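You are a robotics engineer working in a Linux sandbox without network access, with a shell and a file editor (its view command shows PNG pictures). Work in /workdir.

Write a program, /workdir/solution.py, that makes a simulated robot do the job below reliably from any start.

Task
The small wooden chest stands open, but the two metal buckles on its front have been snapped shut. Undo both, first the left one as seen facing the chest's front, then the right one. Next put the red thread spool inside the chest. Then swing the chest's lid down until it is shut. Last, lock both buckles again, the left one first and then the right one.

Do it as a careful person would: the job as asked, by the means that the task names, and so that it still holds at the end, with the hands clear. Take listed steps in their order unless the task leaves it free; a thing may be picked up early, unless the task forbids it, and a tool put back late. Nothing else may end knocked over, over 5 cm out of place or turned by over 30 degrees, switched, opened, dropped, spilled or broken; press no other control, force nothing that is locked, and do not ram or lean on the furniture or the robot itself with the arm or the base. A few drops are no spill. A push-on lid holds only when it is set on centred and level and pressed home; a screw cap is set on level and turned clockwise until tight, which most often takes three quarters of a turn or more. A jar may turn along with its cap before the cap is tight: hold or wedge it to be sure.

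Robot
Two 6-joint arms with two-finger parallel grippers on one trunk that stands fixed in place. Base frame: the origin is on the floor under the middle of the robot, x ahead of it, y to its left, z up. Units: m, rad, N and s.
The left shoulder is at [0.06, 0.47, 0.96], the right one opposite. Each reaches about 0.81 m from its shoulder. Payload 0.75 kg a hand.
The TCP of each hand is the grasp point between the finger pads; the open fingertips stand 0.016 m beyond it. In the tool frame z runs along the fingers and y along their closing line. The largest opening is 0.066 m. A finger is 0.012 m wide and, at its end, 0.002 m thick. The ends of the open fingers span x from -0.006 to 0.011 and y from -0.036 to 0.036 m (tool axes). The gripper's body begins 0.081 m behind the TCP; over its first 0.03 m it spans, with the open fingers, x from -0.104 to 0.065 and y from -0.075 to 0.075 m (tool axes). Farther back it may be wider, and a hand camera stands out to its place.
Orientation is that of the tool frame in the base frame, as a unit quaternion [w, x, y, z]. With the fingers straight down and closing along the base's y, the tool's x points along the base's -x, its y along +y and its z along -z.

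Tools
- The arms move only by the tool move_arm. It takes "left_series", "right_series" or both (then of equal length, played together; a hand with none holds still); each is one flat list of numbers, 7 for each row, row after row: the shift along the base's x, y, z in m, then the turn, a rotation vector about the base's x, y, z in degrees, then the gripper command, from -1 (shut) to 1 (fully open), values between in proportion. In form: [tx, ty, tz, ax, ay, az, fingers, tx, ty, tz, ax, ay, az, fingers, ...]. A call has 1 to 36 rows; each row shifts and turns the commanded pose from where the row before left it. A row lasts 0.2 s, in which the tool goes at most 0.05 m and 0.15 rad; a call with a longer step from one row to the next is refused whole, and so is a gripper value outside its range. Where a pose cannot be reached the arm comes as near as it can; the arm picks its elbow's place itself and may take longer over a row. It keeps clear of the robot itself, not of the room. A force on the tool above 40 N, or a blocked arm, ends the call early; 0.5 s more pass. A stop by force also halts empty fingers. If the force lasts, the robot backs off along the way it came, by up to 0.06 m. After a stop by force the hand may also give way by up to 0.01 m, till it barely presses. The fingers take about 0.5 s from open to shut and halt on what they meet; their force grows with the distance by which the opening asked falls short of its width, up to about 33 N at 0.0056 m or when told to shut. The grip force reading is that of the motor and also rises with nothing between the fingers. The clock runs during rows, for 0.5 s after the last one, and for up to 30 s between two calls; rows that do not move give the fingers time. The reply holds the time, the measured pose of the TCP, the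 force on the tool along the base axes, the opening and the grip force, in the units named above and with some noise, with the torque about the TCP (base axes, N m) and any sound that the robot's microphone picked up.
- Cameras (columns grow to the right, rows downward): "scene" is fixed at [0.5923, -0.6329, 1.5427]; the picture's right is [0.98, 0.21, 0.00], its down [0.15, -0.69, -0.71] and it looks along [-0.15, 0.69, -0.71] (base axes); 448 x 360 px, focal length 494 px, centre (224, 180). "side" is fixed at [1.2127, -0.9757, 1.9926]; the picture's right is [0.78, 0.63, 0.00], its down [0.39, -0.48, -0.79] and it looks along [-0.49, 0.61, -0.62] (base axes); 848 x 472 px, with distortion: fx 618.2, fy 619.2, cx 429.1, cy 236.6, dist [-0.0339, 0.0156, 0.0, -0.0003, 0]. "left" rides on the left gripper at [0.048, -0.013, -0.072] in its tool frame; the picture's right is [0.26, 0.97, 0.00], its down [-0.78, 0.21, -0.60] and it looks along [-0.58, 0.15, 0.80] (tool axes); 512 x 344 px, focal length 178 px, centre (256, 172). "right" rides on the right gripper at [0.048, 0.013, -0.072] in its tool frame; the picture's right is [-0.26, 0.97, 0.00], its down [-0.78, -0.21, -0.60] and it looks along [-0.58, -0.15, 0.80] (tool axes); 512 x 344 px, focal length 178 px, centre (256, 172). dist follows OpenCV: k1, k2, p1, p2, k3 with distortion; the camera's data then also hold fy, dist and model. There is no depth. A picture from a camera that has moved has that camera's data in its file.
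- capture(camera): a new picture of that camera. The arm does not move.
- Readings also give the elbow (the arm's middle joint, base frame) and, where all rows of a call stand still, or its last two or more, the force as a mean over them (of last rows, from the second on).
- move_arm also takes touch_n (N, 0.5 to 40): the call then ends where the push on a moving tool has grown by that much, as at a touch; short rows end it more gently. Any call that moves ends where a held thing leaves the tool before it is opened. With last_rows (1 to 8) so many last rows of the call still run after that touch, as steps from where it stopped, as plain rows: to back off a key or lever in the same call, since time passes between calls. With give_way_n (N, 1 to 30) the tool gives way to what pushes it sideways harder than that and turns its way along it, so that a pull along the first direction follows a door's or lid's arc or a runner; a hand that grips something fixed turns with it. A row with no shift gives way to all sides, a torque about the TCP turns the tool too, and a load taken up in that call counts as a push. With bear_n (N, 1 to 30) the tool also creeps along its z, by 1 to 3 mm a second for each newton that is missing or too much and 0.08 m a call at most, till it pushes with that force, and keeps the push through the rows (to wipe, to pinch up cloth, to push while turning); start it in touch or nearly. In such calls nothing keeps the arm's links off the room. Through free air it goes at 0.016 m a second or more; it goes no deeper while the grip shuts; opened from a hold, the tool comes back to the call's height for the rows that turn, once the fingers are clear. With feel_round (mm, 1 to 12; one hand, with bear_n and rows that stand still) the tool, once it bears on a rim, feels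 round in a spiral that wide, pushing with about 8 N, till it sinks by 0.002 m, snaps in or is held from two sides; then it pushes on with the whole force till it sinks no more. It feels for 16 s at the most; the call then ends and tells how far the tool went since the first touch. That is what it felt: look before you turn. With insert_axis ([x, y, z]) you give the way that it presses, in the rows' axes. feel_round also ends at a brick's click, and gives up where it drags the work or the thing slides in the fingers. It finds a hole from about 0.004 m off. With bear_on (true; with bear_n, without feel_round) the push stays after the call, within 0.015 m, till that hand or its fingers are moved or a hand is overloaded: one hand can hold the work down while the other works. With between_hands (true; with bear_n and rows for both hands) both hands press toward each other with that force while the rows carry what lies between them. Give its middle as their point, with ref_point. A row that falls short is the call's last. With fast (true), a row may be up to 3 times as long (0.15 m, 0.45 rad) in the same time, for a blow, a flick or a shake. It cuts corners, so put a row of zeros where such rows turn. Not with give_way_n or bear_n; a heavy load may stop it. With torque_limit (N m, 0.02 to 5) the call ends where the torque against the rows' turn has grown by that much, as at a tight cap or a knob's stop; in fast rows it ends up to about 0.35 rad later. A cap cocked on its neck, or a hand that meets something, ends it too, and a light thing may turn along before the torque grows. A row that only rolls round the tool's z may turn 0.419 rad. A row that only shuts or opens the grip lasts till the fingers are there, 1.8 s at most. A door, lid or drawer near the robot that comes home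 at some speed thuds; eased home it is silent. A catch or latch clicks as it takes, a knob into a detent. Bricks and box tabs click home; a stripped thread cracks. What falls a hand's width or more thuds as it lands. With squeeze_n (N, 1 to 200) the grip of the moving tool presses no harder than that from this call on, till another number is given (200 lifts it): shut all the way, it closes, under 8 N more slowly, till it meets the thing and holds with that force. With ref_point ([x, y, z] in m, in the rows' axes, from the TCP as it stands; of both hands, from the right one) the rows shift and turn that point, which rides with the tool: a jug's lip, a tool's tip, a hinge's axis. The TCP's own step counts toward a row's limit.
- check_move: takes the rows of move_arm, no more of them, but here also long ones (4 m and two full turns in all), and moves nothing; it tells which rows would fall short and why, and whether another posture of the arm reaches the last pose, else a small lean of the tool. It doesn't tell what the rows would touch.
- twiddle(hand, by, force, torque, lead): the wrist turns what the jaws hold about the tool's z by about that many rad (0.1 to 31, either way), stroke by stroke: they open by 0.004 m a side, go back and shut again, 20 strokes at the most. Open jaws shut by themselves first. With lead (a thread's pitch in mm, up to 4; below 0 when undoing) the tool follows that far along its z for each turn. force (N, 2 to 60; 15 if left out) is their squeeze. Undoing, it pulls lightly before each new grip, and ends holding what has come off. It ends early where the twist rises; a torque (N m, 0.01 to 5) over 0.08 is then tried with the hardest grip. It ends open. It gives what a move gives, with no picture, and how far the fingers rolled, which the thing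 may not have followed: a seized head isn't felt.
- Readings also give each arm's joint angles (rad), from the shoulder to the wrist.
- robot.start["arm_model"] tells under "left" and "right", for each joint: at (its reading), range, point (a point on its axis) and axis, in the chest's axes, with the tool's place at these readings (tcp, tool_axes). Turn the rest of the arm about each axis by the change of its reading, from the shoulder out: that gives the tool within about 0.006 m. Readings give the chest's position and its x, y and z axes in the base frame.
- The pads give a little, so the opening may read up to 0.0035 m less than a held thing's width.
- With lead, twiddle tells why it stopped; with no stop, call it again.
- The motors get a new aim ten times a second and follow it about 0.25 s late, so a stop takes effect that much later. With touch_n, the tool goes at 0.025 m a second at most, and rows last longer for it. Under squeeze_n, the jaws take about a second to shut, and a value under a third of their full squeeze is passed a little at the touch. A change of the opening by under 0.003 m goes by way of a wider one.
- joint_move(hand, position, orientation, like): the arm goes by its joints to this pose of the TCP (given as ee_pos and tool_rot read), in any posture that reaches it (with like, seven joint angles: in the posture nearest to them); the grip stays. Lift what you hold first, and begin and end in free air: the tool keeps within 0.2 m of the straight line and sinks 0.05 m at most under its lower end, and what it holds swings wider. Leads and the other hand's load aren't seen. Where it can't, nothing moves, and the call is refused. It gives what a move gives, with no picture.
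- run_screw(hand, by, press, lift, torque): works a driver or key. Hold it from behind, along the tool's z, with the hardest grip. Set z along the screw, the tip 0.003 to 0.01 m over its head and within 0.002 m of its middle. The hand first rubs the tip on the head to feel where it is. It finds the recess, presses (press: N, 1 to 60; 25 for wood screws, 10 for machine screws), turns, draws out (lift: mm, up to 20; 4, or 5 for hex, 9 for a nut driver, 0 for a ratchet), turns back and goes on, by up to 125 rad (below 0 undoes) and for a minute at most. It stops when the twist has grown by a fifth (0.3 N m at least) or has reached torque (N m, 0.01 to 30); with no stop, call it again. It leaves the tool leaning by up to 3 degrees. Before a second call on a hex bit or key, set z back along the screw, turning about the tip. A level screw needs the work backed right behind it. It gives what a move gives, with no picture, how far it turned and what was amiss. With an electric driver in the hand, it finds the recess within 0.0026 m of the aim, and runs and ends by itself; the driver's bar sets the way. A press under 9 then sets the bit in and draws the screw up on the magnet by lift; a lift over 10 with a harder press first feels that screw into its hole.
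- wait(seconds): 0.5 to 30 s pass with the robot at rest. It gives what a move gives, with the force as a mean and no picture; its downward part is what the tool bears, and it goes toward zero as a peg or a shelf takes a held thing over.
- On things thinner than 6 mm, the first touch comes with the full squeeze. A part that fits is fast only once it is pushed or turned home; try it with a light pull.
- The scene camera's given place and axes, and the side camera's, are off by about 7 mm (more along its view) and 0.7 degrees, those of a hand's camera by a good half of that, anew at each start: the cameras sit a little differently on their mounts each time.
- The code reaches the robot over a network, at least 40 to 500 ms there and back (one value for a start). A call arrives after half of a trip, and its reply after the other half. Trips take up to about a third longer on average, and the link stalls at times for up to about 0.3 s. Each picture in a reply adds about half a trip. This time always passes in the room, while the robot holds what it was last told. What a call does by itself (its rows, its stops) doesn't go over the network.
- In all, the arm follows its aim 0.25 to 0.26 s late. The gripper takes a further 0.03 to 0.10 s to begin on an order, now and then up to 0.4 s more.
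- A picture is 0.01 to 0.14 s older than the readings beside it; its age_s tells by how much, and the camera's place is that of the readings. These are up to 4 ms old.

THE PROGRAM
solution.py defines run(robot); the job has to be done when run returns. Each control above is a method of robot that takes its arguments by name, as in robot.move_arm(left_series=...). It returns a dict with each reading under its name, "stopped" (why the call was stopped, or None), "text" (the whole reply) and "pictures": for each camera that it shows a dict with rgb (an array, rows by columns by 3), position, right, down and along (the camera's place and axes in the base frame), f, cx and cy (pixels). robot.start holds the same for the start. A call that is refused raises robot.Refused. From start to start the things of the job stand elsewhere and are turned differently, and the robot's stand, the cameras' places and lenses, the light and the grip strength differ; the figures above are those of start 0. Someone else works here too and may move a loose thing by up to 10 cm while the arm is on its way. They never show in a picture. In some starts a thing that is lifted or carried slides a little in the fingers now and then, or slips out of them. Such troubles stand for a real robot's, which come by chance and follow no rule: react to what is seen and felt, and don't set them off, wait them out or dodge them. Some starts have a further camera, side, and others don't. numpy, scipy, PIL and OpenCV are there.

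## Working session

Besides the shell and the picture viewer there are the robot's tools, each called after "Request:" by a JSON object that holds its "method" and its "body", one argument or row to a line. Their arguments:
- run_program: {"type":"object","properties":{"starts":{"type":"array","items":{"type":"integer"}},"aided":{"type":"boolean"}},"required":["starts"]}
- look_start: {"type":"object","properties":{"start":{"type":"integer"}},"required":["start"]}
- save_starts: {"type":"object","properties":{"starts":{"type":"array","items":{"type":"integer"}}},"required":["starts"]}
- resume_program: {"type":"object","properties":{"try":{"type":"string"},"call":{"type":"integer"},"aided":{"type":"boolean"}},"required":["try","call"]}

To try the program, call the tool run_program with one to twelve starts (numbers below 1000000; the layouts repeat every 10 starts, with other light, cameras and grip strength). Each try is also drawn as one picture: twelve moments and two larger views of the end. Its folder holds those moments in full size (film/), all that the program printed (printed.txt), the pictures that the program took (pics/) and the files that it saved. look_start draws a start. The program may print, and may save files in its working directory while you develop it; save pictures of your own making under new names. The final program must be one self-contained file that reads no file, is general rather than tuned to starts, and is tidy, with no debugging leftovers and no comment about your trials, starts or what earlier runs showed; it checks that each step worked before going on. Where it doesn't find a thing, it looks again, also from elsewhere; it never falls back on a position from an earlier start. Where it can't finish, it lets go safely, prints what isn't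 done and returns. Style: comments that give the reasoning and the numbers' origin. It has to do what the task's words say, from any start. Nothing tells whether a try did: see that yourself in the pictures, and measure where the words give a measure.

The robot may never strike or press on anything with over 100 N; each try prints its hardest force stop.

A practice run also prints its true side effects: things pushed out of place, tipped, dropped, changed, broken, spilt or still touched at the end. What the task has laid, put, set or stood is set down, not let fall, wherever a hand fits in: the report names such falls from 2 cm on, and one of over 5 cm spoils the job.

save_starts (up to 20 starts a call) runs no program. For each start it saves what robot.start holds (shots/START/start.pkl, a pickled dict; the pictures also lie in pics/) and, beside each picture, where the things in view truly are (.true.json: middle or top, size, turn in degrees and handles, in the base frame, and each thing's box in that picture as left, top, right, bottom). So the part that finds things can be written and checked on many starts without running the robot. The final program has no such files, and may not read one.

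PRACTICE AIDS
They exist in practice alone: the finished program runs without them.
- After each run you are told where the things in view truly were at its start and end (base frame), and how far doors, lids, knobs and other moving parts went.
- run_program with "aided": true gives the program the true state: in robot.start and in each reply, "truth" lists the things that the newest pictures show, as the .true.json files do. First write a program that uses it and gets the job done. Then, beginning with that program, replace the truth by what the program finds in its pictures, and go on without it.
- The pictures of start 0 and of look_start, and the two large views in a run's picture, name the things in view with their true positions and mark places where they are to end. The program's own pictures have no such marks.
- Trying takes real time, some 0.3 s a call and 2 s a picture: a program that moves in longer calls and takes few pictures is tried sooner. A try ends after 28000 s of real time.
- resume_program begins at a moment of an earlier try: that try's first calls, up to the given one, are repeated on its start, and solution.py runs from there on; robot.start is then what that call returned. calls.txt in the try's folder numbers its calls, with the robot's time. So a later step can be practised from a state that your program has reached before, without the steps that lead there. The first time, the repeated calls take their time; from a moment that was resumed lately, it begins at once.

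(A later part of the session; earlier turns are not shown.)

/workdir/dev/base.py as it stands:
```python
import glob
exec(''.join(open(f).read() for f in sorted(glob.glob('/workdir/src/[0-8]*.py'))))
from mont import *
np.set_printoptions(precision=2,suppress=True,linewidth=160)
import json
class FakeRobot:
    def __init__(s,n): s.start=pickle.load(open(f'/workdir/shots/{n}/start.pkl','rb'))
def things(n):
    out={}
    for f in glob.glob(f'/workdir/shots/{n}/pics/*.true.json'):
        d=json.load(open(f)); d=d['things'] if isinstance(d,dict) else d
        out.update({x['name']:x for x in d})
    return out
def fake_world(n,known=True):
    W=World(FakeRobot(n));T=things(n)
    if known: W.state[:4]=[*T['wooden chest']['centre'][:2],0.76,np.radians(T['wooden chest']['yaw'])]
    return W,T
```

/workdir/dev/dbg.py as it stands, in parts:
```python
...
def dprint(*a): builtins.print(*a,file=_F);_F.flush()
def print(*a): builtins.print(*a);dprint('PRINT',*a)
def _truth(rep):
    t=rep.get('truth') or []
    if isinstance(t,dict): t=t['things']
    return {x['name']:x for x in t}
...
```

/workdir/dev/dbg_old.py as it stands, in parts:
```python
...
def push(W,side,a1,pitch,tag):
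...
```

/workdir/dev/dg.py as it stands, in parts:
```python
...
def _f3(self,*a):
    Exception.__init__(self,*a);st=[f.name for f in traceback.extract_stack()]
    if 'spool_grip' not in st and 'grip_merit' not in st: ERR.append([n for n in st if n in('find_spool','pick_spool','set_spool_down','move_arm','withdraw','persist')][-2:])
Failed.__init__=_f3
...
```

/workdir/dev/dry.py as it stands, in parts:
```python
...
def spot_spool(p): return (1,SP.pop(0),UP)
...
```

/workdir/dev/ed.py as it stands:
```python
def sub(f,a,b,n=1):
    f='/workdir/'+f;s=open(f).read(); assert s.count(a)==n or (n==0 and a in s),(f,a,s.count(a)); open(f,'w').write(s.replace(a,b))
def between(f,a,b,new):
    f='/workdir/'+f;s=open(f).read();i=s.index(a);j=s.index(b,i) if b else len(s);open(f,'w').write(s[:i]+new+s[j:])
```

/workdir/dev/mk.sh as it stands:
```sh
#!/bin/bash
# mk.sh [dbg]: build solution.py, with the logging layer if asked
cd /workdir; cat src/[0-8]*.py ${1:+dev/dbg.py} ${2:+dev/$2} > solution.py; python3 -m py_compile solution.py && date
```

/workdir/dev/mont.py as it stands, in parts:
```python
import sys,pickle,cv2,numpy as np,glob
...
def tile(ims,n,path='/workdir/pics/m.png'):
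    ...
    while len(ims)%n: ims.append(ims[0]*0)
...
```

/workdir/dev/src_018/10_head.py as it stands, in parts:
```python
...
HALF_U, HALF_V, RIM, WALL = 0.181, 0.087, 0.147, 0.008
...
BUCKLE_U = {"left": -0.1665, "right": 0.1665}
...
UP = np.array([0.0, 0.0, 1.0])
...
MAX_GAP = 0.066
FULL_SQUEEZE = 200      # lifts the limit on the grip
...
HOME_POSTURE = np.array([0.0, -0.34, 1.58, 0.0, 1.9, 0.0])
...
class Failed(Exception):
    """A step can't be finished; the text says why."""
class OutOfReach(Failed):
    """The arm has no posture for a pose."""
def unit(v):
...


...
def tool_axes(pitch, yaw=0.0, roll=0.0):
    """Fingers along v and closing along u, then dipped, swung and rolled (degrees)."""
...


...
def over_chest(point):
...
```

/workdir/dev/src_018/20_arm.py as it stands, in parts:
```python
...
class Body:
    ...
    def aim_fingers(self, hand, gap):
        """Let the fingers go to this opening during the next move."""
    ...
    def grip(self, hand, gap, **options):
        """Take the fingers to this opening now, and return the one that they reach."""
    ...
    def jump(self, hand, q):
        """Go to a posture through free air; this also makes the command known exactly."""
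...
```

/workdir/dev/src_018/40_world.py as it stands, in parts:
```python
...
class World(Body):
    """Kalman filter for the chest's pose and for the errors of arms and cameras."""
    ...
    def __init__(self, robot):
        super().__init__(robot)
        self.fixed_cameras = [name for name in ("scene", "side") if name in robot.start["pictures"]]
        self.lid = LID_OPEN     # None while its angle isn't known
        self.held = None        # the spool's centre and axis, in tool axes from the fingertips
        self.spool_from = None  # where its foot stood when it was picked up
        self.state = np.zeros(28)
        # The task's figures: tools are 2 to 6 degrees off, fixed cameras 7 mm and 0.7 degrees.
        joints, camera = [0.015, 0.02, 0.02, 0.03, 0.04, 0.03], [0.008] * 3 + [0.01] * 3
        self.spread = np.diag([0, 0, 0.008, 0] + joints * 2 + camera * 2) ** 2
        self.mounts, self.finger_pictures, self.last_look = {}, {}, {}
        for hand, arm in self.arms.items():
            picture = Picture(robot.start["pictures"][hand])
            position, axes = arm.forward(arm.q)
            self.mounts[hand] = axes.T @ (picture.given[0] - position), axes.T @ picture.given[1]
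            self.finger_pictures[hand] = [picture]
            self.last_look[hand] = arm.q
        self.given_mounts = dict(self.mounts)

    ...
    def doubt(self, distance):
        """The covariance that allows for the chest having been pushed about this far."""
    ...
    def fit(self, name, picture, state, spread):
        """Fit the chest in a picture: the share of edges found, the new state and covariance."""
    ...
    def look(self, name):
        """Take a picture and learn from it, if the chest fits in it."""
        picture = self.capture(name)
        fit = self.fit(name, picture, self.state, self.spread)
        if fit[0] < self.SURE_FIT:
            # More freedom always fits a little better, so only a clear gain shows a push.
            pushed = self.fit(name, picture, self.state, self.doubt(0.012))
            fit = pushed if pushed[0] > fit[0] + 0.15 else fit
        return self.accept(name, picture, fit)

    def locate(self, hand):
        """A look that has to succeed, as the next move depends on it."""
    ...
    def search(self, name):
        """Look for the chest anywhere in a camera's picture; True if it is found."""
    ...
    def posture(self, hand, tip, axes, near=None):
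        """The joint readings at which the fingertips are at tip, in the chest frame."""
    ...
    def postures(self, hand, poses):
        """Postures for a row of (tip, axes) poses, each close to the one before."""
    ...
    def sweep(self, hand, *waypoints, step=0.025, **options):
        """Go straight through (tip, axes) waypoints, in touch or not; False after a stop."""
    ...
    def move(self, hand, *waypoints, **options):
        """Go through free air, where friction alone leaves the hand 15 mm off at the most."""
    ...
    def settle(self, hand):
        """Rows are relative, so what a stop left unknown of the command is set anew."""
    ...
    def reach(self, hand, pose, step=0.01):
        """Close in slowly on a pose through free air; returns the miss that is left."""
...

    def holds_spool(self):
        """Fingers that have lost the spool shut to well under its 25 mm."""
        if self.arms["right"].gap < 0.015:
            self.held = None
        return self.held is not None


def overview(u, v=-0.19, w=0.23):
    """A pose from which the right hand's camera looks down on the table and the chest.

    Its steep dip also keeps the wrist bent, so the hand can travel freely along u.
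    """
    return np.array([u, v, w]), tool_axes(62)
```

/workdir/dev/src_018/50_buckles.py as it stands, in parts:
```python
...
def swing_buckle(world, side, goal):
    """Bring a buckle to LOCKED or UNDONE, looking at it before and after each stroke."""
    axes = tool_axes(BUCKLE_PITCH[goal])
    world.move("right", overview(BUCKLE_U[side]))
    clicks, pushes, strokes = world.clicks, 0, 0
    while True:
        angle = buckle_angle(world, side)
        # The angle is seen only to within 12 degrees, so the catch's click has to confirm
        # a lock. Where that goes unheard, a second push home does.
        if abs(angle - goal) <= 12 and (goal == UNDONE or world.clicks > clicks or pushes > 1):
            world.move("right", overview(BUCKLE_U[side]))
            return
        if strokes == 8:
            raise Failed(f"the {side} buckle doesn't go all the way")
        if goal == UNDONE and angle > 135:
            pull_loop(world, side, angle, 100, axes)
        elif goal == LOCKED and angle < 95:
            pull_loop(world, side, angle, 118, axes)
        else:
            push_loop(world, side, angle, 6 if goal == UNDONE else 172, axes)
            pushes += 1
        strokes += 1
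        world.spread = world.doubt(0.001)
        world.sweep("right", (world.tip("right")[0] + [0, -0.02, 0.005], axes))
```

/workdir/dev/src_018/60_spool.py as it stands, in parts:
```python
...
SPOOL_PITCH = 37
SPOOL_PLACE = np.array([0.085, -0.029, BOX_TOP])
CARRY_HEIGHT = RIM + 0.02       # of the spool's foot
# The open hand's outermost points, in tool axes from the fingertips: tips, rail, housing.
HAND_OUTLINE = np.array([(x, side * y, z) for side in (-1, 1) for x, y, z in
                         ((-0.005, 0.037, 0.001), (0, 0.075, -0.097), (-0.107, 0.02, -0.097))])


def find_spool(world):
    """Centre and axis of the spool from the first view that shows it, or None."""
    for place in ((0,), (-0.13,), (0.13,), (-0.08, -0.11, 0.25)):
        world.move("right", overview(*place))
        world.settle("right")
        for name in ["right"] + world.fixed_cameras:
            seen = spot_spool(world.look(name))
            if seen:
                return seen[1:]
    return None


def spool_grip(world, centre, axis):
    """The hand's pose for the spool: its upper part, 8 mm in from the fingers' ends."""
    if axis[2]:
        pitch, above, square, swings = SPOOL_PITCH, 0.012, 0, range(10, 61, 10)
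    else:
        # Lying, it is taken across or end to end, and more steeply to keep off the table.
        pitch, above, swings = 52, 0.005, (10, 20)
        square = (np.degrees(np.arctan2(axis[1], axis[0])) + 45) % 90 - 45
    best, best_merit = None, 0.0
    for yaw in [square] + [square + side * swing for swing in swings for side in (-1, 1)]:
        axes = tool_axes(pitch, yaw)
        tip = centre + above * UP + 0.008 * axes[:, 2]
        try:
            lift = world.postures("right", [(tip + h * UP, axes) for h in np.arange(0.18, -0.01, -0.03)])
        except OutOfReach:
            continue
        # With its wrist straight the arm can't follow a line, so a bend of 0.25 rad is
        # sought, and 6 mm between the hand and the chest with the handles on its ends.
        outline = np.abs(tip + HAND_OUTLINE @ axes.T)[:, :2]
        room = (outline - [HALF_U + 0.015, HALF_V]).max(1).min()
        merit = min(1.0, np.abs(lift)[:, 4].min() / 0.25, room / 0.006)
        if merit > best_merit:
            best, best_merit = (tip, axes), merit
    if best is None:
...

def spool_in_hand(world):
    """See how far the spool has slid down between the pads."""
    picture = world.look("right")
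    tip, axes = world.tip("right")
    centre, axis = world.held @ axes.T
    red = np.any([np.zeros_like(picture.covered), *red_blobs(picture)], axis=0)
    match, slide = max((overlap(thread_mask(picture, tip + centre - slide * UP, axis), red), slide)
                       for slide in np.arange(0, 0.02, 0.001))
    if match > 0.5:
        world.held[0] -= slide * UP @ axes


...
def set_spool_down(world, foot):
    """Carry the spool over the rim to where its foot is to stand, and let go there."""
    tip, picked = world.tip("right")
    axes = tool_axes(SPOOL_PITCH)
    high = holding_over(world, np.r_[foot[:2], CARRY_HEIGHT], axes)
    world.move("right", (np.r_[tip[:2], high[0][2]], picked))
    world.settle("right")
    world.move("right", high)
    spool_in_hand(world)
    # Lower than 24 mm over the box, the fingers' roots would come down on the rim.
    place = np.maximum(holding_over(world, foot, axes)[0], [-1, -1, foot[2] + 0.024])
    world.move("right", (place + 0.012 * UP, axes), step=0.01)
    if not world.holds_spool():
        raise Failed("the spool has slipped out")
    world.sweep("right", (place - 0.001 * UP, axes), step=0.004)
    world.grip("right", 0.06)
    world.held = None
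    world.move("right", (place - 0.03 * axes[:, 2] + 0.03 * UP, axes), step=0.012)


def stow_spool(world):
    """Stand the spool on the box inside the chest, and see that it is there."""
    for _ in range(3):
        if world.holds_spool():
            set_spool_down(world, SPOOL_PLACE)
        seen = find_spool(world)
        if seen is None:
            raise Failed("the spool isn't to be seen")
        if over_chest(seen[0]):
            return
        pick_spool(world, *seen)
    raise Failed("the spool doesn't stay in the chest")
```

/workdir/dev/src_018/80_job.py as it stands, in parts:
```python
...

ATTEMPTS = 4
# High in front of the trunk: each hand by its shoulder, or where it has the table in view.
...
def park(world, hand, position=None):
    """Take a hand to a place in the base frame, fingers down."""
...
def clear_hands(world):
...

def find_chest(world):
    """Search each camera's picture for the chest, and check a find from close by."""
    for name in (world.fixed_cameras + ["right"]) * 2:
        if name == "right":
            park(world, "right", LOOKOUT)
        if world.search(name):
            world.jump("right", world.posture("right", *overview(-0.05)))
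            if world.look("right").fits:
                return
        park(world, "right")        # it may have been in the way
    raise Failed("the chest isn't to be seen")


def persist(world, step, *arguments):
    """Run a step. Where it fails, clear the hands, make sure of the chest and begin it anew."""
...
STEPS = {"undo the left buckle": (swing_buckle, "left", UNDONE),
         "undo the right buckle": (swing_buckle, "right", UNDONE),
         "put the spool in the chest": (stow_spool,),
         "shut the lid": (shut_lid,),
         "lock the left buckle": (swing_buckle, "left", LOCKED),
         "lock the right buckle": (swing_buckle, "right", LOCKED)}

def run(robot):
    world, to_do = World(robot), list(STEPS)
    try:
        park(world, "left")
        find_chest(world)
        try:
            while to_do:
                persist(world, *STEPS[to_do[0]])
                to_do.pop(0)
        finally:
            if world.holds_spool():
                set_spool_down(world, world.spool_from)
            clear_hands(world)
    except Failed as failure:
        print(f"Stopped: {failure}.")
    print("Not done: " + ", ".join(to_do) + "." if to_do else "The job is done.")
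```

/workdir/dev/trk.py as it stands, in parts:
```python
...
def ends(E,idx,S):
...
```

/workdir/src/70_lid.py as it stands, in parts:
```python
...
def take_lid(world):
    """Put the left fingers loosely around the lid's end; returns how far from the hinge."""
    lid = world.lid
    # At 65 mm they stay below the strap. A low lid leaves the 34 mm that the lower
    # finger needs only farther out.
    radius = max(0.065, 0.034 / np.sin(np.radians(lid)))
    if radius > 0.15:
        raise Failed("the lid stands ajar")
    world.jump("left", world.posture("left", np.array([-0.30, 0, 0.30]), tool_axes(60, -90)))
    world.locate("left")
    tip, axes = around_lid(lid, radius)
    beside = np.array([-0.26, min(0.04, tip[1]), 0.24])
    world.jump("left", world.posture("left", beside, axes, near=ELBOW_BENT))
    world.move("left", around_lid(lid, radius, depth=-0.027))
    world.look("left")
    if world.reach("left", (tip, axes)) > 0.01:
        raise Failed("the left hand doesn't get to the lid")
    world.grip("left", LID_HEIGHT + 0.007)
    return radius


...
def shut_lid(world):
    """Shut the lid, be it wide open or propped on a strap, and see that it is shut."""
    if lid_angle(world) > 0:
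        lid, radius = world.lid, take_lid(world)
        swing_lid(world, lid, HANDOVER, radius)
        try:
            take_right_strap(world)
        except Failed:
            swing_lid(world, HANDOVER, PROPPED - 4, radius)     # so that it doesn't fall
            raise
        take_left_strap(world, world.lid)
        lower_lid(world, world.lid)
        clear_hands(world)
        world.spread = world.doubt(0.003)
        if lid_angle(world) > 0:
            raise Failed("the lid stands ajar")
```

View /workdir/pics/m.png

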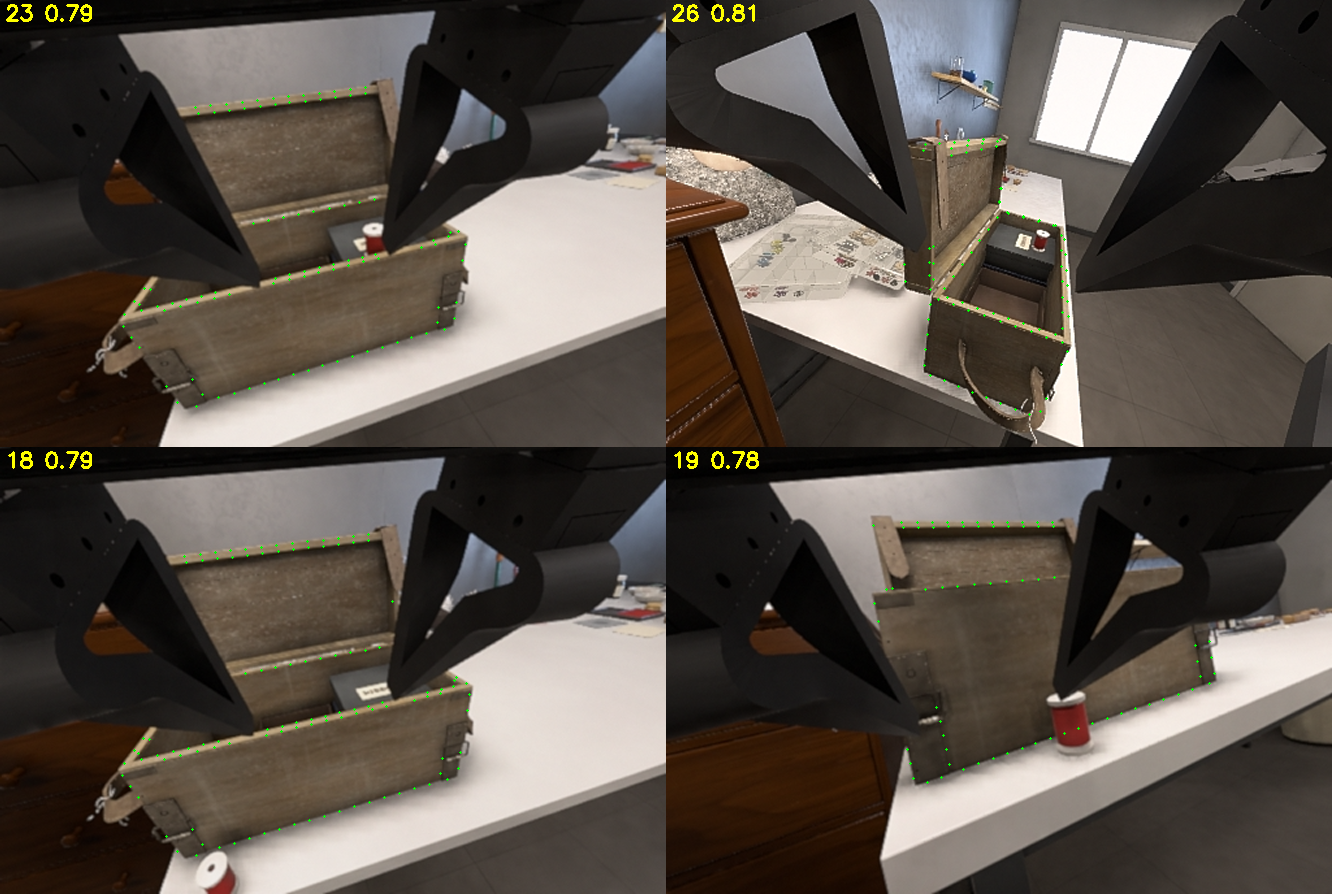

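```bash
cd /workdir/dev && cat > e10.py <<'E'
from ed import *
f='src/60_spool.py'
between(f,"# The open hand's outermost points","def spool_in_hand",'''# The open hand's outermost points, in tool axes from the fingertips: tips, rail, housing.
HAND_OUTLINE = np.array([(x, side * y, z) for side in (-1, 1) for x, y, z in
                         ((-0.005, 0.037, 0.001), (0, 0.075, -0.097), (-0.07, 0.02, -0.097),
                          (-0.09, 0.02, -0.097), (-0.107, 0.02, -0.097))])


def spool_views(world):
    """Pictures that may show the spool: along the table first, then down into the chest."""
    for place in ((0,), (-0.13,), (0.13,), (-0.08, -0.11, 0.25)):
        world.move("right", overview(*place))
        world.settle("right")
        for name in ["right"] + world.fixed_cameras:
            yield world.look(name)
    world.move("right", overview(0))
    world.jump("left", world.posture("left", *left_overview(-0.2)))
    picture = world.look("left")
    park(world, "left")
    yield picture


def find_spool(world):
    """Centre and axis of the spool, or None."""
    sightings = []
    for seen in filter(None, map(spot_spool, spool_views(world))):
        sightings.append(seen)
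        if seen[0] > 0.75:      # a spool in full view matches by 0.8 or more
            break
    return max(sightings, key=lambda seen: seen[0])[1:] if sightings else None


def spool_grip(world, centre, axis):
    """The hand's pose for the spool: its upper part, 8 mm in from the fingers' ends."""
    if axis[2]:
        pitch, above, square, swings = SPOOL_PITCH, 0.012, 0, range(10, 61, 10)
    else:
        # Lying, it is taken across or end to end, and more steeply to keep off the table.
        pitch, above, swings = 52, 0.005, (10, 20)
        square = (np.degrees(np.arctan2(axis[1], axis[0])) + 45) % 90 - 45
    best, best_merit = None, 0.0
    for yaw in [square] + [square + side * swing for swing in swings for side in (-1, 1)]:
        axes = tool_axes(pitch, yaw)
        tip = centre + above * UP + 0.008 * axes[:, 2]
        try:
            lift = world.postures("right", [(tip + h * UP, axes)
                                            for h in np.linspace(0.18, 0, 7)])
        except OutOfReach:
            continue
        # With its wrist straight the arm can't follow a line, so a bend of 0.25 rad is
        # sought, and 6 mm between the hand and the chest with the handles on its ends.
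        room = (np.abs(tip + HAND_OUTLINE @ axes.T) - [HALF_U + 0.015, HALF_V, RIM]).max(1).min()
        merit = min(1.0, np.abs(lift)[:, 4].min() / 0.25, (room + 0.004) / 0.01)
        if merit > best_merit:
            best, best_merit = (tip, axes), merit
    if best is None:
        raise OutOfReach("the right hand can't get at the spool")
    return best


def approach_spool(world, centre, axis):
    """Get the open fingers around the spool, wherever it has gone; returns its centre and axis."""
    world.aim_fingers("right", MAX_GAP)
    for _ in range(4):
        world.move("right", overview(0), squeeze_n=FULL_SQUEEZE)
        tip, axes = spool_grip(world, centre, axis)
        before = tip - 0.055 * axes[:, 2]
        # From above, so that the hand passes over the chest's corners and the spool itself.
        above = np.r_[before[:2], RIM + 0.025]
        world.move("right", (above, axes), (before, axes))
        seen = spot_spool(world.look("right"))
        if not seen:
            world.move("right", (above, axes), overview(0))
            raise Failed("the spool isn't where it was seen")
        shift, alike = seen[1] - centre, abs(seen[2] @ axis)
        centre, axis = seen[1:]
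        # Within 12 mm and 20 degrees, the same grip still fits between the open fingers.
        if np.linalg.norm(shift) < 0.012 and alike > np.cos(np.radians(20)):
            world.reach("right", (tip + shift, axes))
            return centre, axis
        world.move("right", (above, axes))      # back the same way, so that the wrist unwinds
    raise Failed("the spool doesn't stand still")


def pick_spool(world, centre, axis):
    """Grip the spool, and note how it sits in the fingers."""
    centre, axis = approach_spool(world, centre, axis)
    # Across, the spool is 25 mm wide; end to end, 43.
    if not 0.018 < world.grip("right", 0) < 0.048:
        raise Failed("the fingers missed the spool")
    tip, axes = world.tip("right")
    centre_held, axis_held = np.array([centre - tip, axis]) @ axes
    # The fingers centre the spool between them, and square it to their pads.
    axis_held = [0, 1, 0] if world.arms["right"].gap > 0.036 else unit(axis_held * [1, 0, 1])
    world.held = np.array([centre_held * [1, 0, 1], axis_held])
    world.spool_from = centre * [1, 1, 0]


''')
sub(f,'''    world.grip("right", 0.06)
    world.held = None
''','''    world.grip("right", 0.06)
    world.part_with_spool()
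''')
sub(f,'''        if seen is None:
            raise Failed("the spool isn't to be seen")
''','''        if seen is None and world.spool_over_chest:
            print("The spool left the fingers over the chest, whose walls hide it now.")
            return
        if seen is None:
            raise Failed("the spool isn't to be seen")
''')
f='src/40_world.py'
sub(f,'''        self.spool_from = None  # where its foot stood when it was picked up
''','''        self.spool_from = None  # where its foot stood when it was picked up
        self.spool_over_chest = False       # whether that is where it last left the fingers
''')
sub(f,'''        if fit[0] < self.SURE_FIT:
            # More freedom always fits a little better, so only a clear gain shows a push.
''','''        if name == "right" and fit[0] < self.SURE_FIT:
            # Only this camera sees enough of the chest from close by to tell a small push.
            # More freedom always fits a little better, so the gain has to be clear.
''')
sub(f,'''    def holds_spool(self):
        """Fingers that have lost the spool shut to well under its 25 mm."""
        if self.arms["right"].gap < 0.015:
            self.held = None
''','''    def part_with_spool(self):
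        self.held, self.spool_over_chest = None, over_chest(self.tip("right")[0])

    def holds_spool(self):
        """Fingers that have lost the spool shut to well under its 25 mm."""
        if self.held is not None and self.arms["right"].gap < 0.015:
            self.part_with_spool()
''')
sub(f,'''    return np.array([u, v, w]), tool_axes(62)
''','''    return np.array([u, v, w]), tool_axes(62)


def left_overview(u):
    """A pose from which the left hand's camera looks along the chest and into it."""
    return np.array([u, 0, 0.30]), tool_axes(60, -90)
''')
f='src/70_lid.py'
sub(f,'''world.posture("left", np.array([-0.30, 0, 0.30]), tool_axes(60, -90)))''','''world.posture("left", *left_overview(-0.3)))''')
f='src/50_buckles.py'
sub(f,'''    world.move("right", overview(BUCKLE_U[side]))
    clicks,''','''    world.move("right", overview(BUCKLE_U[side]))
    world.locate("right")
    clicks,''')
f='src/80_job.py'
sub(f,'''def find_chest(world):''','''def check_chest(world):
    """Look from close by, in the arm's plain posture; True if the chest is where it should be."""
    world.jump("right", world.posture("right", *overview(-0.05), near=HOME_POSTURE))
    return world.look("right").fits


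def find_chest(world):''')
sub(f,'''        if world.search(name):
            world.jump("right", world.posture("right", *overview(-0.05)))
            if world.look("right").fits:
                return
''','''        if world.search(name) and check_chest(world):
            return
''')
sub(f,'''                world.jump("right", world.posture("right", *overview(-0.05)))
                world.spread = world.doubt(0.003)
                if not world.look("right").fits:
''','''                world.spread = world.doubt(0.003)
                if not check_chest(world):
''')
sub(f,"ATTEMPTS = 4","ATTEMPTS = 5")
between(f,"def run(robot):",None,'''def run(robot):
    world, to_do = World(robot), list(STEPS)
    try:
        park(world, "left")
        find_chest(world)
        while to_do:
            persist(world, *STEPS[to_do[0]])
            to_do.pop(0)
    except Failed as failure:
        print(f"Stopped: {failure}.")
    try:
        if world.holds_spool():
            set_spool_down(world, world.spool_from)
        clear_hands(world)
    except Failed as failure:
        to_do.append(f"take the hands away ({failure})")
    print("Not done: " + ", ".join(to_do) + "." if to_do else "The job is done.")
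''')
E
python3 e10.py && export OMP_NUM_THREADS=1 && sed -i "s/'find_spool','pick_spool',/'find_spool','approach_spool','pick_spool',/" dg.py && python3 - <<'E'
import sys;sys.argv=['x']
from dry import *
for n in (0,1,2,3,8):
    W,T=fake_world(n)
    print(n,W.posture('right',*overview(-0.05)),W.posture('right',*overview(-0.05),near=HOME_POSTURE),W.posture('left',*left_overview(-0.3)),W.posture('left',*left_overview(-0.2)))
E
python3 dry.py; python3 dg.py moved; python3 dg.py lying | cut -c1-40
```

```text
0 [ 0.8   0.1   1.71 -0.01  0.84  0.01] [ 0.8   0.1   1.71 -0.01  0.84  0.01] [ 0.77 -0.18  1.81  0.01  0.99 -0.02] [ 0.77  0.15  1.42  0.01  1.05 -0.01]
1 [ 0.8   0.26  1.48 -0.01  0.91  0.01] [ 0.8   0.26  1.48 -0.01  0.91  0.01] [ 0.61 -0.16  1.79  0.11  1.   -0.21] [ 0.65  0.17  1.4   0.08  1.06 -0.16]
2 [ 0.81  0.27  1.48 -0.01  0.91  0.03] [ 0.81  0.27  1.48 -0.01  0.91  0.03] [ 0.6  -0.18  1.81  0.11  1.   -0.22] [ 0.64  0.15  1.42  0.08  1.05 -0.16]
3 [ 1.01  0.31  1.41 -0.12  0.94  0.26] [ 1.01  0.31  1.41 -0.12  0.94  0.26] [ 0.54 -0.5   2.08  0.13  1.05 -0.27] [ 0.61 -0.17  1.8   0.09  1.   -0.19]
8 [ 1.05  0.14  1.65 -0.16  0.88  0.34] [ 1.05  0.14  1.65 -0.16  0.88  0.34] [ 0.76 -0.51  2.09  0.01  1.04 -0.03] [ 0.77 -0.18  1.81  0.01  0.99 -0.02]
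The job is done.
0 173s r:swing_buckle e1.46 w0.21 l0.49 | r:stow_spool e1.34 w0.21 l0.58 | l:take_lid e1.81 w0.97 l0.59 | l:swing_lid e2.10 w0.96 l0.82 | r:take_right_strap e1.28 w0.46 l0.61 | l:take_left_strap e2.05 w0.35 l0.78 | l:lower_lid e2.06 w0.36 l0.78 | r:lower_lid e1.32 w0.37 l0.62
The job is done.
1 172s r:swing_buckle e1.21 w0.20 l0.37 | r:stow_spool e1.00 w0.36 l0.41 | l:take_lid e1.79 w0.97 l0.64 | l:swing_lid e2.02 w0.96 l0.78 | r:take_right_strap e0.94 w0.45 l0.42 | l:take_left_strap e2.08 w0.32 l0.78 | l:lower_lid e2.08 w0.33 l0.80 | r:lower_lid e1.01 w0.39 l0.49
The job is done.
2 172s r:swing_buckle e1.22 w0.21 l0.38 | r:stow_spool e1.00 w0.27 l0.41 | l:take_lid e1.81 w0.98 l0.63 | l:swing_lid e2.04 w0.97 l0.79 | r:take_right_strap e0.95 w0.44 l0.43 | l:take_left_strap e2.10 w0.32 l0.77 | l:lower_lid e2.10 w0.34 l0.77 | r:lower_lid e1.02 w0.38 l0.49
The job is done.
3 173s r:swing_buckle e1.19 w0.21 l0.36 | r:stow_spool e1.08 w0.29 l0.45 | l:take_lid e2.08 w1.05 l0.32 | l:swing_lid e2.37 w1.14 l0.64 | r:take_right_strap e1.13 w0.30 l0.53 | l:take_left_strap e2.44 w0.40 l0.47 | l:lower_lid e2.44 w0.42 l0.45 | r:lower_lid e1.19 w0.23 l0.56
The job is done.
4 173s r:swing_buckle e1.21 w0.20 l0.37 | r:stow_spool e1.00 w0.31 l0.41 | l:take_lid e1.79 w0.97 l0.64 | l:swing_lid e2.02 w0.96 l0.78 | r:take_right_strap e0.94 w0.45 l0.42 | l:take_left_strap e2.08 w0.32 l0.78 | l:lower_lid e2.08 w0.33 l0.79 | r:lower_lid e1.01 w0.39 l0.49
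The job is done.
8 173s r:swing_buckle e1.44 w0.20 l0.48 | r:stow_spool e1.43 w0.14 l0.55 | l:take_lid e2.09 w1.04 l0.26 | l:swing_lid e2.45 w1.13 l0.59 | r:take_right_strap e1.47 w0.25 l0.72 | l:take_left_strap e2.41 w0.45 l0.43 | l:lower_lid e2.41 w0.47 l0.51 | r:lower_lid e1.51 w0.19 l0.71
layout 0
  -0.11 . . . . . . . . . . . . . . . .   1 1 2 2 3 3 3 2 2 2 2 1 2 2 0 0
  -0.13 . . . . . . . . . . . . . . . .   1 2 1 2 3 2 2 2 2 2 2 2 1 2 1 0
  -0.16 . . . . . . . . . . . . . . . .   1 2 2 2 3 2 2 2 2 2 2 2 1 1 1 1
  -0.19 . . . . . . . . . . . . . . . .   2 2 3 2 3 2 2 3 2 3 2 2 1 1 1 0
layout 1
  -0.11 . . . . . . . . . . . . . . . .   1 1 1 2 2 3 2 2 2 2 2 1 1 1 0 0
  -0.13 . . . . . . . . . . . . . . . .   1 1 1 2 3 2 2 2 2 2 1 1 1 1 0 0
  -0.16 . . . . . . . . . . . . . . . .   1 2 2 2 3 3 2 2 2 3 2 2 1 1 0 0
  -0.19 . . . . . . . . . . . . . . . .   1 2 3 2 3 3 2 3 2 2 3 2 3 1 1 1
layout 3
  -0.11 . . . . . . . . . . . . . . . .   1 1 1 2 2 2 2 2 2 3 2 2 1 2 1 0
  -0.13 . . . . . . . . . . . . . . . .   1 1 1 1 2 2 2 2 3 2 3 2 1 2 1 1
  -0.16 . . . . . . . . . . . . . . . .   0 1 1 2 3 2 2 2 2 2 3 2 1 3 1 1
  -0.19 . . . . . . . . . . . . . . . .   1 2 1 2 3 2 2 3 1 2 3 2 2 2 2 1
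layout 8
  -0.11 . . . . . . . . . . . . . . . .   0 1 1 1 2 1 2 2 3 4 3 2 1 1 1 1
  -0.13 . . . . . . . . . . . . . . . .   0 1 1 2 2 2 2 2 2 2 3 2 2 2 2 1
  -0.16 . . . . . . . . . . . . . . . .   1 1 1 1 2 3 2 3 3 2 3 2 2 2 1 1
  -0.19 . . . . . . . . . . . . . . . .   1 2 1 2 2 3 2 3 3 2 3 2 2 2 2 1
Counter()
layout 0
  -0.11 . . . . . . . . . . . . . . . . 
  -0.13 . . . . . . . . . . . . . . . . 
  -0.16 . . . . . . . . . . . . . . . . 
  -0.19 . . . . . . . . . . . . . . . . 
layout 1
  -0.11 . . . . . . . . . . . . . . . X 
  -0.13 . . . . . . . . . . . . . . . . 
  -0.16 . . . . . . . . . . . . . . . . 
  -0.19 . . . . . . . . . . . . . . . . 
layout 3
  -0.11 . . . . . . . . . . . . . . . . 
  -0.13 . . . . . . . . . . . . . . . . 
  -0.16 . . . . . . . . . . . . . . . . 
  -0.19 . . . . . . . . . . . . . . . . 
layout 8
  -0.11 . . . . . . . . . . . . . . . . 
  -0.13 . . . . . . . . . . . . . . . . 
  -0.16 . . . . . . . . . . . . . . . . 
  -0.19 . . . . . . . . . . . . . . . . 
Counter()
```

```bash
cd /workdir/dev && export OMP_NUM_THREADS=1 && python3 - <<'E' > lay.txt
from base import *
print('LAYOUTS=',[[round(x,4) for x in things(n)['thread spool']['centre'][:2]] for n in range(10)])
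E
cat lay.txt; cat > x3.py <<'E'

# ---- injected troubles, by layout (aided only)
E
cat lay.txt >> x3.py; cat >> x3.py <<'E'
S={}
def lose(world):
    world.grip('right',0.045);world.grip('right',0);raise Failed('injected slip')
_ssd=set_spool_down
def set_spool_down(world,foot):
    n=S['n'];first=not S.get('done');S['done']=True
    tip,axes=world.tip('right')
    if n==8 and foot is SPOOL_PLACE: raise Failed('injected')
    if first and n in (0,1,2):
        world.move('right',(tip+{0:0.03,1:0.12,2:0.07}[n]*UP,axes));lose(world)
    if first and n in (4,5):
        world.move('right',(tip+0.17*UP,axes));world.move('right',(np.array([{4:-0.02,5:-0.12}[n],-0.05,0.2]),tool_axes(37)));lose(world)
    if first and n in (6,9,3):
        # lay it down by turning the hand about its fingers' axis
        world.move('right',(tip+0.05*UP,axes));world.sweep('right',(np.r_[tip[0],-0.135,0.06],tool_axes(60,{6:0,9:25,3:-20}[n],{6:-50,9:45,3:50}[n])));lose(world)
    _ssd(world,foot)
def shove(world):
    world.state[:4]+=[0.05,0.05,0,0.25]
_run2=run
def run(robot):
    c=np.array(_truth(robot.start)['thread spool']['centre'][:2]);n=S['n']=int(np.linalg.norm(np.array(LAYOUTS)-c,axis=1).argmin());dprint('LAYOUT',n)
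    old=dict(STEPS);STEPS.clear();keys=list(old)
    if n==7:
        for i,k in enumerate(keys):
            if i in (1,4): STEPS['shove%d'%i]=(shove,)
            STEPS[k]=old[k]
    else: STEPS[keys[2]]=old[keys[2]]
    _run2(robot)
E
./mk.sh dbg x3.py
```

```text
LAYOUTS= [[0.439, -0.073], [0.537, -0.122], [0.519, -0.078], [0.373, -0.012], [0.472, -0.042], [0.385, -0.032], [0.518, -0.155], [0.552, -0.205], [0.38, -0.025], [0.419, -0.071]]
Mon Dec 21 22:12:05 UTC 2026
```

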